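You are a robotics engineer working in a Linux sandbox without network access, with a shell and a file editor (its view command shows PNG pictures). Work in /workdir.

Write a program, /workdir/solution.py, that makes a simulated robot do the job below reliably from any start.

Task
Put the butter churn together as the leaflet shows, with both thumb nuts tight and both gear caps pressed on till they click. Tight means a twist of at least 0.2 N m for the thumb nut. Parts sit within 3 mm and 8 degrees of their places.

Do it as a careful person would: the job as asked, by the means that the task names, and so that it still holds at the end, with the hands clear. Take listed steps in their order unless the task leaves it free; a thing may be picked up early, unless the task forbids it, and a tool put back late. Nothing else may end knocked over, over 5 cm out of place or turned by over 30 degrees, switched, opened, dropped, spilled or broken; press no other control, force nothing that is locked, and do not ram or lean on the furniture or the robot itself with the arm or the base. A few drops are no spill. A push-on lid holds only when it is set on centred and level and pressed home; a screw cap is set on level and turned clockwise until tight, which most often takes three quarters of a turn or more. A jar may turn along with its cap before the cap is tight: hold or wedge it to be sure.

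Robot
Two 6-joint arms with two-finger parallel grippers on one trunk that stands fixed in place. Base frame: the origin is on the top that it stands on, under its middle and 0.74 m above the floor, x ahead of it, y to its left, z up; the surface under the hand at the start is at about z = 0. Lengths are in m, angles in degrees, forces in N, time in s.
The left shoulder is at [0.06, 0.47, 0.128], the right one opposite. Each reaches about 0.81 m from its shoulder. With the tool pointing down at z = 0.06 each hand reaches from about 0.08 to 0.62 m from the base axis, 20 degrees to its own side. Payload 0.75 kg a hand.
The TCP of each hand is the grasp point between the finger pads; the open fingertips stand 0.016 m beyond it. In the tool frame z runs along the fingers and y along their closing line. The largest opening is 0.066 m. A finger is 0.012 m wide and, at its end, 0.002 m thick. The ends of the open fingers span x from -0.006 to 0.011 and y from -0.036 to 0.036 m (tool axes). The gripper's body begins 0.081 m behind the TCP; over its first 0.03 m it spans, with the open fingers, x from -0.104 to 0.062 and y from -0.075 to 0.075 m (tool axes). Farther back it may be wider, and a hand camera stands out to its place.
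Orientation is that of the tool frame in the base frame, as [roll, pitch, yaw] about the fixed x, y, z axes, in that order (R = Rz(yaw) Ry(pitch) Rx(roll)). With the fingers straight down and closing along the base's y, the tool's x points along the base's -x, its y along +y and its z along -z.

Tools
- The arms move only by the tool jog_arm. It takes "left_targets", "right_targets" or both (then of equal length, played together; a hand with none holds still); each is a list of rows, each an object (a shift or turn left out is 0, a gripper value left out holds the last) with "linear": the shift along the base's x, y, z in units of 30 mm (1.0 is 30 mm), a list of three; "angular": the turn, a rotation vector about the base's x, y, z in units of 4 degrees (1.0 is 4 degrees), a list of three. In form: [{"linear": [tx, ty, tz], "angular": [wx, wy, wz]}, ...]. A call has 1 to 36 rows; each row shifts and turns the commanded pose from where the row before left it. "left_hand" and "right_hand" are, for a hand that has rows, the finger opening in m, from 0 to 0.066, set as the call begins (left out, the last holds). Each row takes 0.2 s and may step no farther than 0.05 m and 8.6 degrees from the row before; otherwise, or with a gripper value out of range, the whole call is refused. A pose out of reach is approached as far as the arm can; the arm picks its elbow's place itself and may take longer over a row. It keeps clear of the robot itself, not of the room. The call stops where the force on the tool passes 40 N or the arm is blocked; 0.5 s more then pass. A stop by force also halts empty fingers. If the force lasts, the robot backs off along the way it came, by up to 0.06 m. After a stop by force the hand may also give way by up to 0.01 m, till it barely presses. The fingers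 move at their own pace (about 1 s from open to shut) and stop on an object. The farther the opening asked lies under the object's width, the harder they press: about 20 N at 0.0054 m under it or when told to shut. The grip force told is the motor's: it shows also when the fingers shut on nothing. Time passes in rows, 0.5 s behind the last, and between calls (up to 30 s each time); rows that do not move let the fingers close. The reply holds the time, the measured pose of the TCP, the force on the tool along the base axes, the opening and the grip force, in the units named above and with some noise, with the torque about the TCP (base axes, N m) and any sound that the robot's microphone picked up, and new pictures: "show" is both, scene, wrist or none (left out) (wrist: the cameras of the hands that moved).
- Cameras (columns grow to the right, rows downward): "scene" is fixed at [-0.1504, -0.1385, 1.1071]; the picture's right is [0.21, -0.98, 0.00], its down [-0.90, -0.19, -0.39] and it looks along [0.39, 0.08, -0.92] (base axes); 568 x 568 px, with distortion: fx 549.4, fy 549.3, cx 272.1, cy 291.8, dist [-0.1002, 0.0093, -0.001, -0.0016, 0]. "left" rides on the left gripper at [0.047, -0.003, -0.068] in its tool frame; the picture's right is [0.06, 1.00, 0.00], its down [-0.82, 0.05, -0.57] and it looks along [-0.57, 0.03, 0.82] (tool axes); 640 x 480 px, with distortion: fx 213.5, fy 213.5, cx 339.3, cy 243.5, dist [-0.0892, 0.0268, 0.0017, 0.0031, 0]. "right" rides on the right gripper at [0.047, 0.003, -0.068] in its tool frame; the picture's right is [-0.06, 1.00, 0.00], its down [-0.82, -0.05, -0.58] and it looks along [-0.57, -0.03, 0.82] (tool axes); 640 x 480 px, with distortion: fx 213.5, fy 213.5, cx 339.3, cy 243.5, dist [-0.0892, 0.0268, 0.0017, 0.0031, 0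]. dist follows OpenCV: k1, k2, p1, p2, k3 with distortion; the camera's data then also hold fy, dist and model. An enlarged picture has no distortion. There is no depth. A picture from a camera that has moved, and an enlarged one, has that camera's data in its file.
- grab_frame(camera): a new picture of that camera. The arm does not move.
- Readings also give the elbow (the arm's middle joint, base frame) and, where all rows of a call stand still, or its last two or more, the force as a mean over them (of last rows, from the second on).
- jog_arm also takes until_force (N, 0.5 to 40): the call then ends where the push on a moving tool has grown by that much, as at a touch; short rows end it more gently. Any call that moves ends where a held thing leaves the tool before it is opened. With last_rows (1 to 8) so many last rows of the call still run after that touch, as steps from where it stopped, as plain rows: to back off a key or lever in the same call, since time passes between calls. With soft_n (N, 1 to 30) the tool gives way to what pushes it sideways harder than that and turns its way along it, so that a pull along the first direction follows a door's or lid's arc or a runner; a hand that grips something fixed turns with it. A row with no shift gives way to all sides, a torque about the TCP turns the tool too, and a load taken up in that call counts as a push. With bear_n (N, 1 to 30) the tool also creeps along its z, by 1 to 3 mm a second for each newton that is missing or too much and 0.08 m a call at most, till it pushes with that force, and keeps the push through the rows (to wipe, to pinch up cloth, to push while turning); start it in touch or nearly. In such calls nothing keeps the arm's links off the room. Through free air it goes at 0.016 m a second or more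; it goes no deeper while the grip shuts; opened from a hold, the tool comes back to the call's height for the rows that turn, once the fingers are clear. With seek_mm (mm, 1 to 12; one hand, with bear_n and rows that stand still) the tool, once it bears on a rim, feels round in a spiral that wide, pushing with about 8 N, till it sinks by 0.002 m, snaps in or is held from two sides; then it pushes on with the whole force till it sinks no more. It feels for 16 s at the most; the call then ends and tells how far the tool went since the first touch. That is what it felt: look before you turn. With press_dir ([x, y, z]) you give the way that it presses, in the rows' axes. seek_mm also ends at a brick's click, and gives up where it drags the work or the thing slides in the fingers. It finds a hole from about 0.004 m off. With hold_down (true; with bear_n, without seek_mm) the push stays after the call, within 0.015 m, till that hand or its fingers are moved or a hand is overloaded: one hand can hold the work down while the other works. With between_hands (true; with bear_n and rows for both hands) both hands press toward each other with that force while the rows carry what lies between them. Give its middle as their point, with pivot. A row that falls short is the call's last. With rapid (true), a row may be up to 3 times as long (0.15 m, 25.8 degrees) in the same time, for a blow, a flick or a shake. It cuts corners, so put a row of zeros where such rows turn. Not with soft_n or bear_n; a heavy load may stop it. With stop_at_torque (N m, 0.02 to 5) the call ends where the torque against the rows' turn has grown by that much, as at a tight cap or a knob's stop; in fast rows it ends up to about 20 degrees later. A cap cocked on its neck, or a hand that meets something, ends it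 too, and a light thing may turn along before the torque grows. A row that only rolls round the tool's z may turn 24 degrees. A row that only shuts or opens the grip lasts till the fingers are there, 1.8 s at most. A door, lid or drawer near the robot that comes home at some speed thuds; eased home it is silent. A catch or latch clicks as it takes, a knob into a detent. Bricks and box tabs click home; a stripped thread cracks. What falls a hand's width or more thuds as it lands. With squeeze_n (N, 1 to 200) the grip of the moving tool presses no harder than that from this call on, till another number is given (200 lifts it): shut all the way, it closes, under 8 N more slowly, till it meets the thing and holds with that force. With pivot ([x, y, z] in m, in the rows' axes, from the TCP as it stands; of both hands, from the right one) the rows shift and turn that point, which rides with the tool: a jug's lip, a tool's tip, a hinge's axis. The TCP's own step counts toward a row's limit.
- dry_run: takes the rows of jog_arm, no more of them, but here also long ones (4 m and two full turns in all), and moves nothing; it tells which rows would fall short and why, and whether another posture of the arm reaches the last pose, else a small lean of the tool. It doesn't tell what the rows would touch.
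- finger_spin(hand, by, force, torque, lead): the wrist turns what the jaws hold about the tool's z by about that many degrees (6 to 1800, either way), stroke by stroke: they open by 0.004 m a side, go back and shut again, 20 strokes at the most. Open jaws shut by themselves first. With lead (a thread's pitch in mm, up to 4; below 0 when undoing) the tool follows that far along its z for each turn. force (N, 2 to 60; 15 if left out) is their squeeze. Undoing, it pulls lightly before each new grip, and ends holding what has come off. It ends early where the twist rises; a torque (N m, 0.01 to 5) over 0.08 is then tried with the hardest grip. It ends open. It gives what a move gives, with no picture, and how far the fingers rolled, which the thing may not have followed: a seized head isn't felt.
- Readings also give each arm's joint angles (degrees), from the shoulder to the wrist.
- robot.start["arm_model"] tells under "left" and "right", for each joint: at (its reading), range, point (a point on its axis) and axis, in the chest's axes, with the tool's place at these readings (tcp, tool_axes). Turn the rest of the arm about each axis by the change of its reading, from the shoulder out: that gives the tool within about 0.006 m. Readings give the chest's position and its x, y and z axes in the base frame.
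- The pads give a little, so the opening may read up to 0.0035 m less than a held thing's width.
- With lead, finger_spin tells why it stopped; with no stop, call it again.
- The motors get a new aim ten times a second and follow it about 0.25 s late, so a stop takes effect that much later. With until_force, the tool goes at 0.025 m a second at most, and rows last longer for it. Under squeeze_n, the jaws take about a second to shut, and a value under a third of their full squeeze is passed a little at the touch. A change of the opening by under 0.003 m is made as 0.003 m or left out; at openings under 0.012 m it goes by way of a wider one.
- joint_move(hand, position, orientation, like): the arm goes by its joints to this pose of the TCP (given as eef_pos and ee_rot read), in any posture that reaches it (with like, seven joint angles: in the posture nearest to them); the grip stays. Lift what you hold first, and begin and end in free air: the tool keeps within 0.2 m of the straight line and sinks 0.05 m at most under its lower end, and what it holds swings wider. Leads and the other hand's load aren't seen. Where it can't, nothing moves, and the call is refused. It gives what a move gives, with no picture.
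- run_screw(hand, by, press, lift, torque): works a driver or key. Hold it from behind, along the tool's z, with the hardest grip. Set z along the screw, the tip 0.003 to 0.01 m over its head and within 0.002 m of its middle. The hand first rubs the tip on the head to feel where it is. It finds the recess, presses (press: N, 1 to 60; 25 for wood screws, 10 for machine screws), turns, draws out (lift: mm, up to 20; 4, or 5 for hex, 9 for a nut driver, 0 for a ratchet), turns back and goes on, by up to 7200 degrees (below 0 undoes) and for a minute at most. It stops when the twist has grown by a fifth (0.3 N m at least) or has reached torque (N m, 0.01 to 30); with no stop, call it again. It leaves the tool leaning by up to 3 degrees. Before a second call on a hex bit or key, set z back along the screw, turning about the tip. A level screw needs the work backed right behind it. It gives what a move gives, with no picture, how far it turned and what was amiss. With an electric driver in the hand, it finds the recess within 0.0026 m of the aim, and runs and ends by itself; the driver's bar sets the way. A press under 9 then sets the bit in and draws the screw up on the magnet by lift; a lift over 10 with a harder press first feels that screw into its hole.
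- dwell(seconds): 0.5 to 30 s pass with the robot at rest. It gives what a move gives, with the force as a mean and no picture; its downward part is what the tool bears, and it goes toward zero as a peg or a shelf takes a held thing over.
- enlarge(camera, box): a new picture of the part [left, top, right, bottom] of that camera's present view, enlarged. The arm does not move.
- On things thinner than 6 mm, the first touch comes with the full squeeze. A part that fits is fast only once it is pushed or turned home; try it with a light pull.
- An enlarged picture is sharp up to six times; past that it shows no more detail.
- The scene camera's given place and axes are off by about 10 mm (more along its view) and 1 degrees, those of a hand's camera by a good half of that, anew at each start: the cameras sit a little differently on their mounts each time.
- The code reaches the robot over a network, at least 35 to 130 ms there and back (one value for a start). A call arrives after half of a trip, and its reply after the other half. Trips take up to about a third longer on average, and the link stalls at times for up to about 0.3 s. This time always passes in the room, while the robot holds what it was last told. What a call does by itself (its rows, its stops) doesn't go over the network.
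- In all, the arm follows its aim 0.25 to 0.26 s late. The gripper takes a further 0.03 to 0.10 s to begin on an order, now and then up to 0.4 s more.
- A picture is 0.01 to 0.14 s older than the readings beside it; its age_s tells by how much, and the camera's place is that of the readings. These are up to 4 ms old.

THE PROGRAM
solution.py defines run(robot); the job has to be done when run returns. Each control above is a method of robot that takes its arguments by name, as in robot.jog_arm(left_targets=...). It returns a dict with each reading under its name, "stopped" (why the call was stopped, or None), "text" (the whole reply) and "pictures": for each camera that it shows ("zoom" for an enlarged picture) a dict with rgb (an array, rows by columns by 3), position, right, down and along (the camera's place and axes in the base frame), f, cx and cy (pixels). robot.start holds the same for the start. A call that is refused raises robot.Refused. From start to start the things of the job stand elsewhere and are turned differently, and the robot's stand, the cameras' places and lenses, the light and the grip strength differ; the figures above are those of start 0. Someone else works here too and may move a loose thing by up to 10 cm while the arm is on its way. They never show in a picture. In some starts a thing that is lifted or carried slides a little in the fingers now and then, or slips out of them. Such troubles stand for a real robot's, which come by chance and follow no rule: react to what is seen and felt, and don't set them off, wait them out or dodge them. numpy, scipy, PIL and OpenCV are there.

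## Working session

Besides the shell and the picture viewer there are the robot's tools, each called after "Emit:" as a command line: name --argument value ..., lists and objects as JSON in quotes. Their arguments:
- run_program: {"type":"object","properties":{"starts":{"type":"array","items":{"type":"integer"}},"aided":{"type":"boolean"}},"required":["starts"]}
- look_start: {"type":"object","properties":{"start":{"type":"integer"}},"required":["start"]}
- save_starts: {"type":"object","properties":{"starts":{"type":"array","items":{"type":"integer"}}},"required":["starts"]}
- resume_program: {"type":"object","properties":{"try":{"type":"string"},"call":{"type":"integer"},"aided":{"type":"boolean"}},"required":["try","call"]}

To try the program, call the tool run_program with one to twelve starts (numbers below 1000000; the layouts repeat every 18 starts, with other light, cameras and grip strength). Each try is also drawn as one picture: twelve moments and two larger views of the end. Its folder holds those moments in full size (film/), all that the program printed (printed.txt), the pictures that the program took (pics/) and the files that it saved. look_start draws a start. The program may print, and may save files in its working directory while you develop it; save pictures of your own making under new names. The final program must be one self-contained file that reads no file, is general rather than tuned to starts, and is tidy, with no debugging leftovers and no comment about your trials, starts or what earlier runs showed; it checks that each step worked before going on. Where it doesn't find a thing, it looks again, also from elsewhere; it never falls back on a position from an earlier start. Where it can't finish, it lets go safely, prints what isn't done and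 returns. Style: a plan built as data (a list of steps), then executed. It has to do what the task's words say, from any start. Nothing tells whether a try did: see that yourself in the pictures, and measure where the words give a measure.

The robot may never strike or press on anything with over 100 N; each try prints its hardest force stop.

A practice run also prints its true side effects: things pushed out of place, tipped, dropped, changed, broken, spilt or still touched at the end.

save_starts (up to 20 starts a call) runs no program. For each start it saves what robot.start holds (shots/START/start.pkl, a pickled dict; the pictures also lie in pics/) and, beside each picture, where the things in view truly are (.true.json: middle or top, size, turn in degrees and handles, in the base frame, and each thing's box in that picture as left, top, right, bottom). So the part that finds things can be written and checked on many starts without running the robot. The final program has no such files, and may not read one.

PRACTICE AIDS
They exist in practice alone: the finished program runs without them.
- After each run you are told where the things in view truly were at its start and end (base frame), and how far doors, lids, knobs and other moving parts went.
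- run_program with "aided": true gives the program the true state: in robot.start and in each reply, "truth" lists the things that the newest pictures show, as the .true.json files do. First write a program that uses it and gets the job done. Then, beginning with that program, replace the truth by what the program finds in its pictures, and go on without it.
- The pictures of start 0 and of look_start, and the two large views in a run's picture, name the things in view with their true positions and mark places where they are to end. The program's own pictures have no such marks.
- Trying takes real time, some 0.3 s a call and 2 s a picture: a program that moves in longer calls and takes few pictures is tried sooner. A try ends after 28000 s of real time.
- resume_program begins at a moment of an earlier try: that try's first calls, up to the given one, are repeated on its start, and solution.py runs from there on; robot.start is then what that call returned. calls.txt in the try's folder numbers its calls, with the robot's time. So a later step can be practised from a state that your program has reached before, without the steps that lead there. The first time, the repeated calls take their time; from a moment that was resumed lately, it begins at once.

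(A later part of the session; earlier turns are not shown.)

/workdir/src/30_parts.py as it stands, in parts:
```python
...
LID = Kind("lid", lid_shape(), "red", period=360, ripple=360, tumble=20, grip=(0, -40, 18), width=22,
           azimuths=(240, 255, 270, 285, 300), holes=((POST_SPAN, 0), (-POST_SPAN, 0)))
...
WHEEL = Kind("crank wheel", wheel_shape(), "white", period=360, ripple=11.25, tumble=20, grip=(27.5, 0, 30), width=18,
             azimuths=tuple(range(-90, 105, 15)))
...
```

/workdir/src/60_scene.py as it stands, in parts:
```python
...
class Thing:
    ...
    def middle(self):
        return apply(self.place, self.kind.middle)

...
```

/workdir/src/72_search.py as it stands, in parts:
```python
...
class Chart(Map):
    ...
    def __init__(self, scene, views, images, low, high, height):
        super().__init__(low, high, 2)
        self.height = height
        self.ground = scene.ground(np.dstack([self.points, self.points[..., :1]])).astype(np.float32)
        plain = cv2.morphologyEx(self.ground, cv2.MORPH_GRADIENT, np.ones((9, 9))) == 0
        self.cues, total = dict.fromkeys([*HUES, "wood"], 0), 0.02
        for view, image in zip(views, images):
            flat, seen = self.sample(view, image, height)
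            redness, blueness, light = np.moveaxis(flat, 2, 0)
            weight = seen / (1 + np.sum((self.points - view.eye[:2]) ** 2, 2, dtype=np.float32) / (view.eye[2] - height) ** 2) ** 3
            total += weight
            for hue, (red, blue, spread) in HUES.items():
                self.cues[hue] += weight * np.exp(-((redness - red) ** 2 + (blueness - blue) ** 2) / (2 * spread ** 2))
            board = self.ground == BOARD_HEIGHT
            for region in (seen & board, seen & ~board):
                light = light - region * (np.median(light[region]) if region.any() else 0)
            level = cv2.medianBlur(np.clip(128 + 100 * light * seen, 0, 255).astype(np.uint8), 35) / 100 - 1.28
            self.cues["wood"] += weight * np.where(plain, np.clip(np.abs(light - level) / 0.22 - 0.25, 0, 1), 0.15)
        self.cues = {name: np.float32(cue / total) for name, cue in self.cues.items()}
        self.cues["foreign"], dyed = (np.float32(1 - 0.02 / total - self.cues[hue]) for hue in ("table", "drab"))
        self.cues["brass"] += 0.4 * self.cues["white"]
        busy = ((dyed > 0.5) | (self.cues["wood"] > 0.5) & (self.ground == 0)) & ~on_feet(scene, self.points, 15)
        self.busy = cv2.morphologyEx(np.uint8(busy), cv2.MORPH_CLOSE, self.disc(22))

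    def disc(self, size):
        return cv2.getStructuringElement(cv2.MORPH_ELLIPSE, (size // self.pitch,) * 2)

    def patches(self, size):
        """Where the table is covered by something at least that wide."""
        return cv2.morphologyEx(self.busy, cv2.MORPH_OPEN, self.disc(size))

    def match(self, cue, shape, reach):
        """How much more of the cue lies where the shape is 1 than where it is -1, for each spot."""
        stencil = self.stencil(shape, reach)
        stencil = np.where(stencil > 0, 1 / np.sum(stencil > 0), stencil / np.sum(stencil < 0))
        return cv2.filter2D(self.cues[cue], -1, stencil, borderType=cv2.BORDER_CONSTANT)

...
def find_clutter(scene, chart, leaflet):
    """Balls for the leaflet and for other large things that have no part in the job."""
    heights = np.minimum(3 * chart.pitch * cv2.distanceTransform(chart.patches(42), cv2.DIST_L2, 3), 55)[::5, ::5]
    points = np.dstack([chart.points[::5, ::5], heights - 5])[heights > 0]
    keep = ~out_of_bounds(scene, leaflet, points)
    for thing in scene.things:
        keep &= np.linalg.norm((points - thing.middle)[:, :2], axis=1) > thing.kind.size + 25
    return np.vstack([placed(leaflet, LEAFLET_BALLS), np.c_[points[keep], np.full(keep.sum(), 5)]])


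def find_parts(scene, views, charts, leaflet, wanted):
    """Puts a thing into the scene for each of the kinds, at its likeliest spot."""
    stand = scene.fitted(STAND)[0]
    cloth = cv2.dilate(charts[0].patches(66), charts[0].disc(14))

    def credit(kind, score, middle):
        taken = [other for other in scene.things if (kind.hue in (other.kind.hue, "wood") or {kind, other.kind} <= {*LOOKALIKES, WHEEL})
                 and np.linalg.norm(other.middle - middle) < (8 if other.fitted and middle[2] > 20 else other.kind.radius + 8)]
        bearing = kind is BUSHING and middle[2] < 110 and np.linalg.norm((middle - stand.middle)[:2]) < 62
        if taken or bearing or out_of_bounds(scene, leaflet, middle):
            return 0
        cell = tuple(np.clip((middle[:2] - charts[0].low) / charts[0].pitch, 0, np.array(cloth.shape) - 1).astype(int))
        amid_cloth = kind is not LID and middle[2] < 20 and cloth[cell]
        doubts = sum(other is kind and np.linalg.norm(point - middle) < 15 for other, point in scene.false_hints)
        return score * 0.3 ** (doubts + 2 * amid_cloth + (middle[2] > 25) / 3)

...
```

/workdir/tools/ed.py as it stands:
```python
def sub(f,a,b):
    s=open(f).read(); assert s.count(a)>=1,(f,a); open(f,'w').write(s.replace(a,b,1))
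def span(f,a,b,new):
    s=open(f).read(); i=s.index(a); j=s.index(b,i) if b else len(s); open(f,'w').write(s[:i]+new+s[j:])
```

```bash
cd /workdir; cat > /tmp/e.py <<'E'
exec(open('/workdir/tools/ed.py').read())
f='/workdir/src/72_search.py'
span(f,"        self.busy = cv2.morph","    def match",'''        self.cloth = np.uint8(busy)
        for operation, size in ((cv2.MORPH_CLOSE, 13), (cv2.MORPH_OPEN, 21)):
            self.cloth = cv2.morphologyEx(self.cloth, operation, cv2.getStructuringElement(cv2.MORPH_ELLIPSE, (size, size)))

''')
sub(f,"cv2.distanceTransform(chart.patches(42),","cv2.distanceTransform(chart.cloth,")
sub(f,"cv2.dilate(charts[0].patches(66), charts[0].disc(14))","cv2.blur(np.float32(charts[0].cloth), (35, 35))")
sub(f,"amid_cloth = kind is not LID and middle[2] < 20 and cloth[cell]","amid_cloth = cloth[cell] ** 2 * (kind not in (LID, WHEEL) and middle[2] < 25)")
sub(f,"2 * amid_cloth","3 * amid_cloth")
E
python3 /tmp/e.py; (python3 tools/det.py 10 12 14 2 > /tmp/o2 2>&1; cp /tmp/m.png /tmp/m2.png) & sleep 3; python3 tools/det.py 0 1 3 4 7; wait; cat /tmp/o2
```

```text
0 17s stand 4 | lid 4 | wheel 5 | r cap 5 | r cap 7 | pacer 5 | b nut 5 | b nut 4 | shing 5 |  gear 3 | shaft 4 | addle 5 | addle 4 | leaf [-94.   0.] 0
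1 14s stand 3 | lid 5 | wheel 5 | r cap 4 | r cap 5 | pacer 2 | b nut 5 | b nut 3 | shing 3 |  gear 4 | shaft 3 | addle 4 | addle 4 | leaf [-103.   -7.] 2
3 17s stand 5 | lid 7 | wheel 5 | r cap 4 | r cap 5 | pacer 4 | b nut 8 | b nut 5 | shing 4 |  gear 6 | shaft 6 | addle 2 | addle 2 | leaf [-103.   -6.] 1
4 18s stand 11 | lid 12 | wheel 11/6d | r cap 10 | r cap 11 | pacer 11 | b nut 12 | b nut 11 | shing 10 |  gear 13 | shaft 10 | addle 10 | addle 11 | leaf [-98.   1.] 0
7 16s stand 5 | lid 7 | wheel 8/6d | r cap 5 | r cap 5 | pacer 4 | b nut 8 | b nut 7 | shing 4 |  gear 8 | shaft 3 | addle 3 | addle 4 | leaf [-96.   3.] 0
10 15s stand 6 | lid 11 | wheel 9 | r cap 2 | r cap 7 | pacer 5 | b nut 8 | b nut 8 | shing 4 |  gear 7 | shaft 5 | addle 3 | addle 4 | leaf [-102.   -1.] 2
12 16s stand 5 | lid 6 | wheel 5 | r cap 3 | r cap 5 | pacer 4 | b nut 6 | b nut 6 | shing 4 |  gear 5 | shaft 2 | addle 3 | addle 3 | leaf [-98.   0.] 1
14 17s stand 3 | lid 2 | wheel 3 | r cap 3 | r cap 2 | pacer 2 | b nut 3 | b nut 3 | shing 2 |  gear 5 | shaft 3 | addle 2 | addle 1 | leaf [-107.    0.] 0
2 15s stand 2 | lid 5 | wheel 4 | r cap 4 | r cap 5 | pacer 3 | b nut 4 | b nut 3 | shing 4 |  gear 6 | shaft 6 | addle 4 | addle 2 | leaf [-104.    5.] 1
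```

```bash
cd /workdir; cut -c1-260 runs/018_start12/log.txt | head -40; grep -h '>>' runs/01[2-7]_start*/log.txt | cut -c1-330 | sort | uniq | head -30; grep -h -A1 'sink\|approach' runs/016_start12/log.txt | cut -c1-170 | tail -30
```

```text
[354 530s] nut -122.0 [0.268, -0.072, 0.133] lid -93.0 spin 5.1 twist 0.00 F [ 0.7 -0.2 -0.4] open 60.0
[355 530s] fit run thumb nut s=0.65 n=97 d= [ 3.23  0.93  1.   -0.36  0.53 -1.31] at [272.8 -73.4 128.5] tilt 0.6 0.1s
[355 530s] nut in tool [-3.1   0.53 14.94]
[359 534s] off [ 0.3 -0.7 -0.4] F [-1.9 -2.3 -0.5] rot [-0.2 -0.  -0. ] open 60.0
[367 541s] free [-0.01 -0.02 -0.   -0.02 -0.05 -0.04] nut -122.0 [0.268, -0.072, 0.133] lid -93.0 spin -74.7 twist -0.04 F [-0.7 -2.8 -0.6] open 60.0
[369 543s] nut -122.0 [0.268, -0.072, 0.133] lid -93.0 spin -74.8 twist 0.01 F [-1.5 -4.   2. ] open 25.3
[372 545s] [-0.09 -0.06] nut -131.0 [0.268, -0.072, 0.133] lid -93.0 spin -64.9 twist -0.06 F [-1.4 -3.8 -0.6] open 25.3
[375 546s] [-0.08 -0.04] nut -141.0 [0.268, -0.072, 0.133] lid -93.0 spin -54.7 twist -0.04 F [-2.8 -4.4  4.5] open 25.3
[378 548s] [-0.08 -0.06] nut -151.0 [0.268, -0.072, 0.133] lid -93.0 spin -44.5 twist -0.06 F [-2.6 -4.7  3.2] open 25.3
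[381 550s] [-0.08 -0.08] nut -160.0 [0.268, -0.072, 0.133] lid -93.0 spin -34.5 twist -0.08 F [-3.7 -6.2  0.8] open 25.1
[384 552s] [-0.07 -0.06] nut -170.0 [0.268, -0.072, 0.133] lid -93.0 spin -24.2 twist -0.06 F [-3.9 -6.6  0.4] open 25.1
[387 553s] [-0.06 -0.1 ] nut -179.0 [0.268, -0.072, 0.133] lid -93.0 spin -14.1 twist -0.10 F [-2.6 -4.9  0. ] open 25.1
[390 555s] [-0.07 -0.1 ] nut 172.0 [0.268, -0.072, 0.133] lid -93.0 spin -4.0 twist -0.10 F [-3.2 -6.7 -1.3] open 25.1
[393 556s] [-0.04 -0.1 ] nut 163.0 [0.268, -0.071, 0.133] lid -93.0 spin 6.2 twist -0.10 F [-3.4 -4.7 -0.1] open 25.1
[396 558s] [-0.06 -0.07] nut 153.0 [0.268, -0.071, 0.133] lid -93.0 spin 16.5 twist -0.07 F [-4.2 -6.  -0.5] open 25.1
[399 560s] [-0.07 -0.11] nut 144.0 [0.268, -0.071, 0.133] lid -93.0 spin 26.4 twist -0.11 F [-2.9 -3.6  0.3] open 25.1
[402 562s] [-0.1  -0.08] nut 134.0 [0.268, -0.071, 0.133] lid -93.0 spin 36.9 twist -0.08 F [-2.  -3.1  0.6] open 25.1
[405 563s] [-0.09 -0.11] nut 124.0 [0.268, -0.071, 0.133] lid -93.0 spin 46.9 twist -0.11 F [-2.8 -3.7 -0.3] open 25.1
[408 565s] [-0.1 -0.1] nut 115.0 [0.268, -0.071, 0.133] lid -93.0 spin 56.8 twist -0.10 F [-2.1 -1.1 -1.3] open 25.3
[411 566s] [-0.17 -0.2 ] nut 107.0 [0.268, -0.071, 0.133] lid -93.0 spin 67.1 twist -0.20 F [-1.4 -2.4  0.4] open 25.3
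[414 568s] [-0.24 -0.26] nut 100.0 [0.268, -0.071, 0.133] lid -93.0 spin 77.0 twist -0.26 F [-1.6 -2.9  0.1] open 25.3
[417 570s] [-0.37 -0.31] nut 97.0 [0.268, -0.071, 0.133] lid -93.0 spin 86.9 twist -0.31 F [-2.5 -1.6 -0.5] open 25.5
[421 572s] [0.12 0.14 0.18] nut 97.0 [0.268, -0.071, 0.133] lid -93.0 spin 79.3 twist 0.18 F [-1.7 -0.7 -0.1] open 25.1
[425 574s] [0.22 0.28 0.2 ] nut 101.0 [0.268, -0.071, 0.133] lid -93.0 spin 70.3 twist 0.20 F [-3.1 -2.7 -0.6] open 25.3
[429 577s] [0.21 0.18 0.18] nut 110.0 [0.268, -0.071, 0.133] lid -93.0 spin 61.3 twist 0.18 F [-3.2 -3.4  1.7] open 25.3
[433 579s] [0.15 0.13 0.13] nut 120.0 [0.268, -0.071, 0.133] lid -93.0 spin 51.6 twist 0.13 F [-2.2 -2.1  3.5] open 25.3
[302 312s]   >> jog_arm stopped in row 16 (right hand): the held thing left the tool; the commanded pose is now the measured one heard: thud | stopped in row 16 (right hand): the held thing left the tool; the commanded pose is now the measured one
[307 308s]   >> jog_arm stopped in row 3 (right hand): the force on the tool changed by as much as was asked; the commanded pose now lies on the row's line, as far along as the tool got stopped in row 3 (right hand): the force on the tool changed by as much as was asked; the commanded pose now lies on the row's line, as far alon
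[316 322s]   >> jog_arm None right hand out of reach, approached as far as the arm can: row 17 (row 17: the arm would meet the robot's body; short by 0.017 m and 1.0 degrees)
[348 403s]   >> finger_spin None fingers rolled: 720.0 | strokes: 5
[350 465s]   >> finger_spin None fingers rolled: 550.0 | strokes: 4
[352 530s]   >> finger_spin it turns too hard, or the strokes slip, at about 0.26 N m fingers rolled: 582.0 | strokes: 6 | stopped: it turns too hard, or the strokes slip, at about 0.26 N m
[479 370s]   >> finger_spin the grip shut on nothing heard: thud | fingers rolled: 220.0 | strokes: 2 | stopped: the grip shut on nothing
[479 736s]   >> finger_spin None fingers rolled: 770.0 | strokes: 5
[480 804s]   >> finger_spin None fingers rolled: 540.0 | strokes: 4
[481 372s]   >> finger_spin the jaws are shut, and hold nothing fingers rolled: 0.0 | strokes: 0 | stopped: the jaws are shut, and hold nothing
[481 871s]   >> finger_spin None fingers rolled: 540.0 | strokes: 4
[482 930s]   >> finger_spin the twist at the wrist rose to the torque asked for fingers rolled: 237.0 | strokes: 4 | stopped: the twist at the wrist rose to the torque asked for
[483 374s]   >> finger_spin the jaws are shut, and hold nothing fingers rolled: 0.0 | strokes: 0 | stopped: the jaws are shut, and hold nothing
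[485 376s]   >> finger_spin the jaws are shut, and hold nothing fingers rolled: 0.0 | strokes: 0 | stopped: the jaws are shut, and hold nothing
[487 378s]   >> finger_spin the jaws are shut, and hold nothing fingers rolled: 0.0 | strokes: 0 | stopped: the jaws are shut, and hold nothing
[489 380s]   >> finger_spin the jaws are shut, and hold nothing fingers rolled: 0.0 | strokes: 0 | stopped: the jaws are shut, and hold nothing
[584 1056s]   >> jog_arm None right hand out of reach, approached as far as the arm can: row 5 (row 5: the arm is stretched; short by 0.003 m and 0.0 degrees)
[647 1122s]   >> jog_arm stopped in row 5 (right hand): the held thing left the tool; the commanded pose is now the measured one stopped in row 5 (right hand): the held thing left the tool; the commanded pose is now the measured one
[466 655s] approach 23.0 in 21: off [ 0.6  0.1 24. ] F [ 1.7 -0.5  0.2] rot [-0.1 -0.1  0.2] open 24.9
[466 655s] CHECKPOINT hover5 call 466
[476 663s] sink -1.5 False in 10: off [0.4 0.7 6.3] F [-1.2  1.8 11.1] rot [-0.3 -0.3  0.1] open 24.9 behind 5.0
[477 665s] rolled off [1.8 0.  6.1] F [0.7 1.4 4.4] rot [ -0.2  -0.  -98.6] open 24.9
--
[500 954s] approach 9.0 in 5: off [ 0.8 -0.2 10.2] F [ 0.3 -0.9  1. ] rot [-0.1 -0.1  0.3] open 40.7
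[502 956s] sink 0.3 True in 2: off [ 0.9 -0.2 -0.7] F [ 0.5 -0.5  1. ] rot [ 0.  -0.1 -0.1] open 40.7 behind 0.0
[505 958s] fit load bushing s=0.55 n=95 d= [-0.43  0.96  0.17  0.34  0.51 -0.  ] at [162.8  92.9   0.7] tilt 0.5 0.1s
--
[520 975s] approach 41.8 in 6: off [-0.2 -0.4 42.4] F [ 0.2 -1.3  0.5] rot [-0.3 -0.   0.1] open 23.6
[522 980s] CHECKPOINT hover7 call 522
--
[542 996s] sink -1.5 False in 20: off [ 0.2  0.2 -0.2] F [-0.9  1.6 10.8] rot [-0.3 -0.1  0.2] open 23.6 behind 5.6
[553 1008s] fit churn churn s=0.42 n=820 d= [ 0.14 -0.12  0.22 -0.02 -0.07 -0.12] at [278.    8.8   1.8] tilt 0.1 0.6s
--
[574 1039s] approach 18.0 in 14: off [-0.  -0.9 18.6] F [ 0.7  0.2 -0.8] rot [-0.1 -0.3  0.3] open 33.8
[578 1042s] sink 0.3 True in 4: off [-2.   2.1 -0.3] F [-0.4  0.9  0.8] rot [ 0.9  0.1 -0.2] open 33.8 behind 3.1
[581 1044s] fit load crank wheel s=0.75 n=167 d= [ 2.11  0.15 -0.22 -0.14 -0.51 -0.26] at [ 114.6 -161.6    2.3] tilt 0.4 0.0s
[584 1056s]   >> jog_arm None right hand out of reach, approached as far as the arm can: row 5 (row 5: the arm is stretched; short by 0.003 m and 0.0 degrees)
[585 1056s] fit load crank wheel s=0.65 n=167 d= [ 0.12 -0.13 -0.01 -0.11 -0.06 -0.03] at [326.6   8.5 188.6] tilt 3.6 0.1s
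--
[596 1067s] approach 26.8 in 5: off [-0.   0.3 27.2] F [3.2 4.8 1.1] rot [-0.1  0.2 -0.3] open 16.3
[598 1072s] CHECKPOINT hover8 call 598
--
[619 1089s] sink -1.5 True in 21: off [-0.4 -0.2 -1.2] F [1.8 2.9 7.8] rot [ 1.7 -0.8  0.7] open 16.3 behind 8.1
[630 1100s] fit churn churn s=0.40 n=657 d= [ 0.02 -0.25  0.41 -0.01  0.04 -0.63] at [278.3   6.5   2.6] tilt 0.0 0.6s
--
[639 1114s] approach 11.5 in 3: off [ 0.6 -0.2 12.4] F [0.4 0.8 1.2] rot [ 0.1 -0.1  0.1] open 50.0
[642 1116s] sink 0.3 True in 3: off [0.6 1.  0.1] F [0.4 0.  1.3] rot [-0.2 -0.1  0. ] open 50.0 behind 1.2
[645 1119s] fit load small gear s=0.74 n=136 d= [ 1.04 -0.19  0.59  0.26  0.02  0.03] at [ 333.  -472.1    0.2] tilt 0.4 0.0s
```

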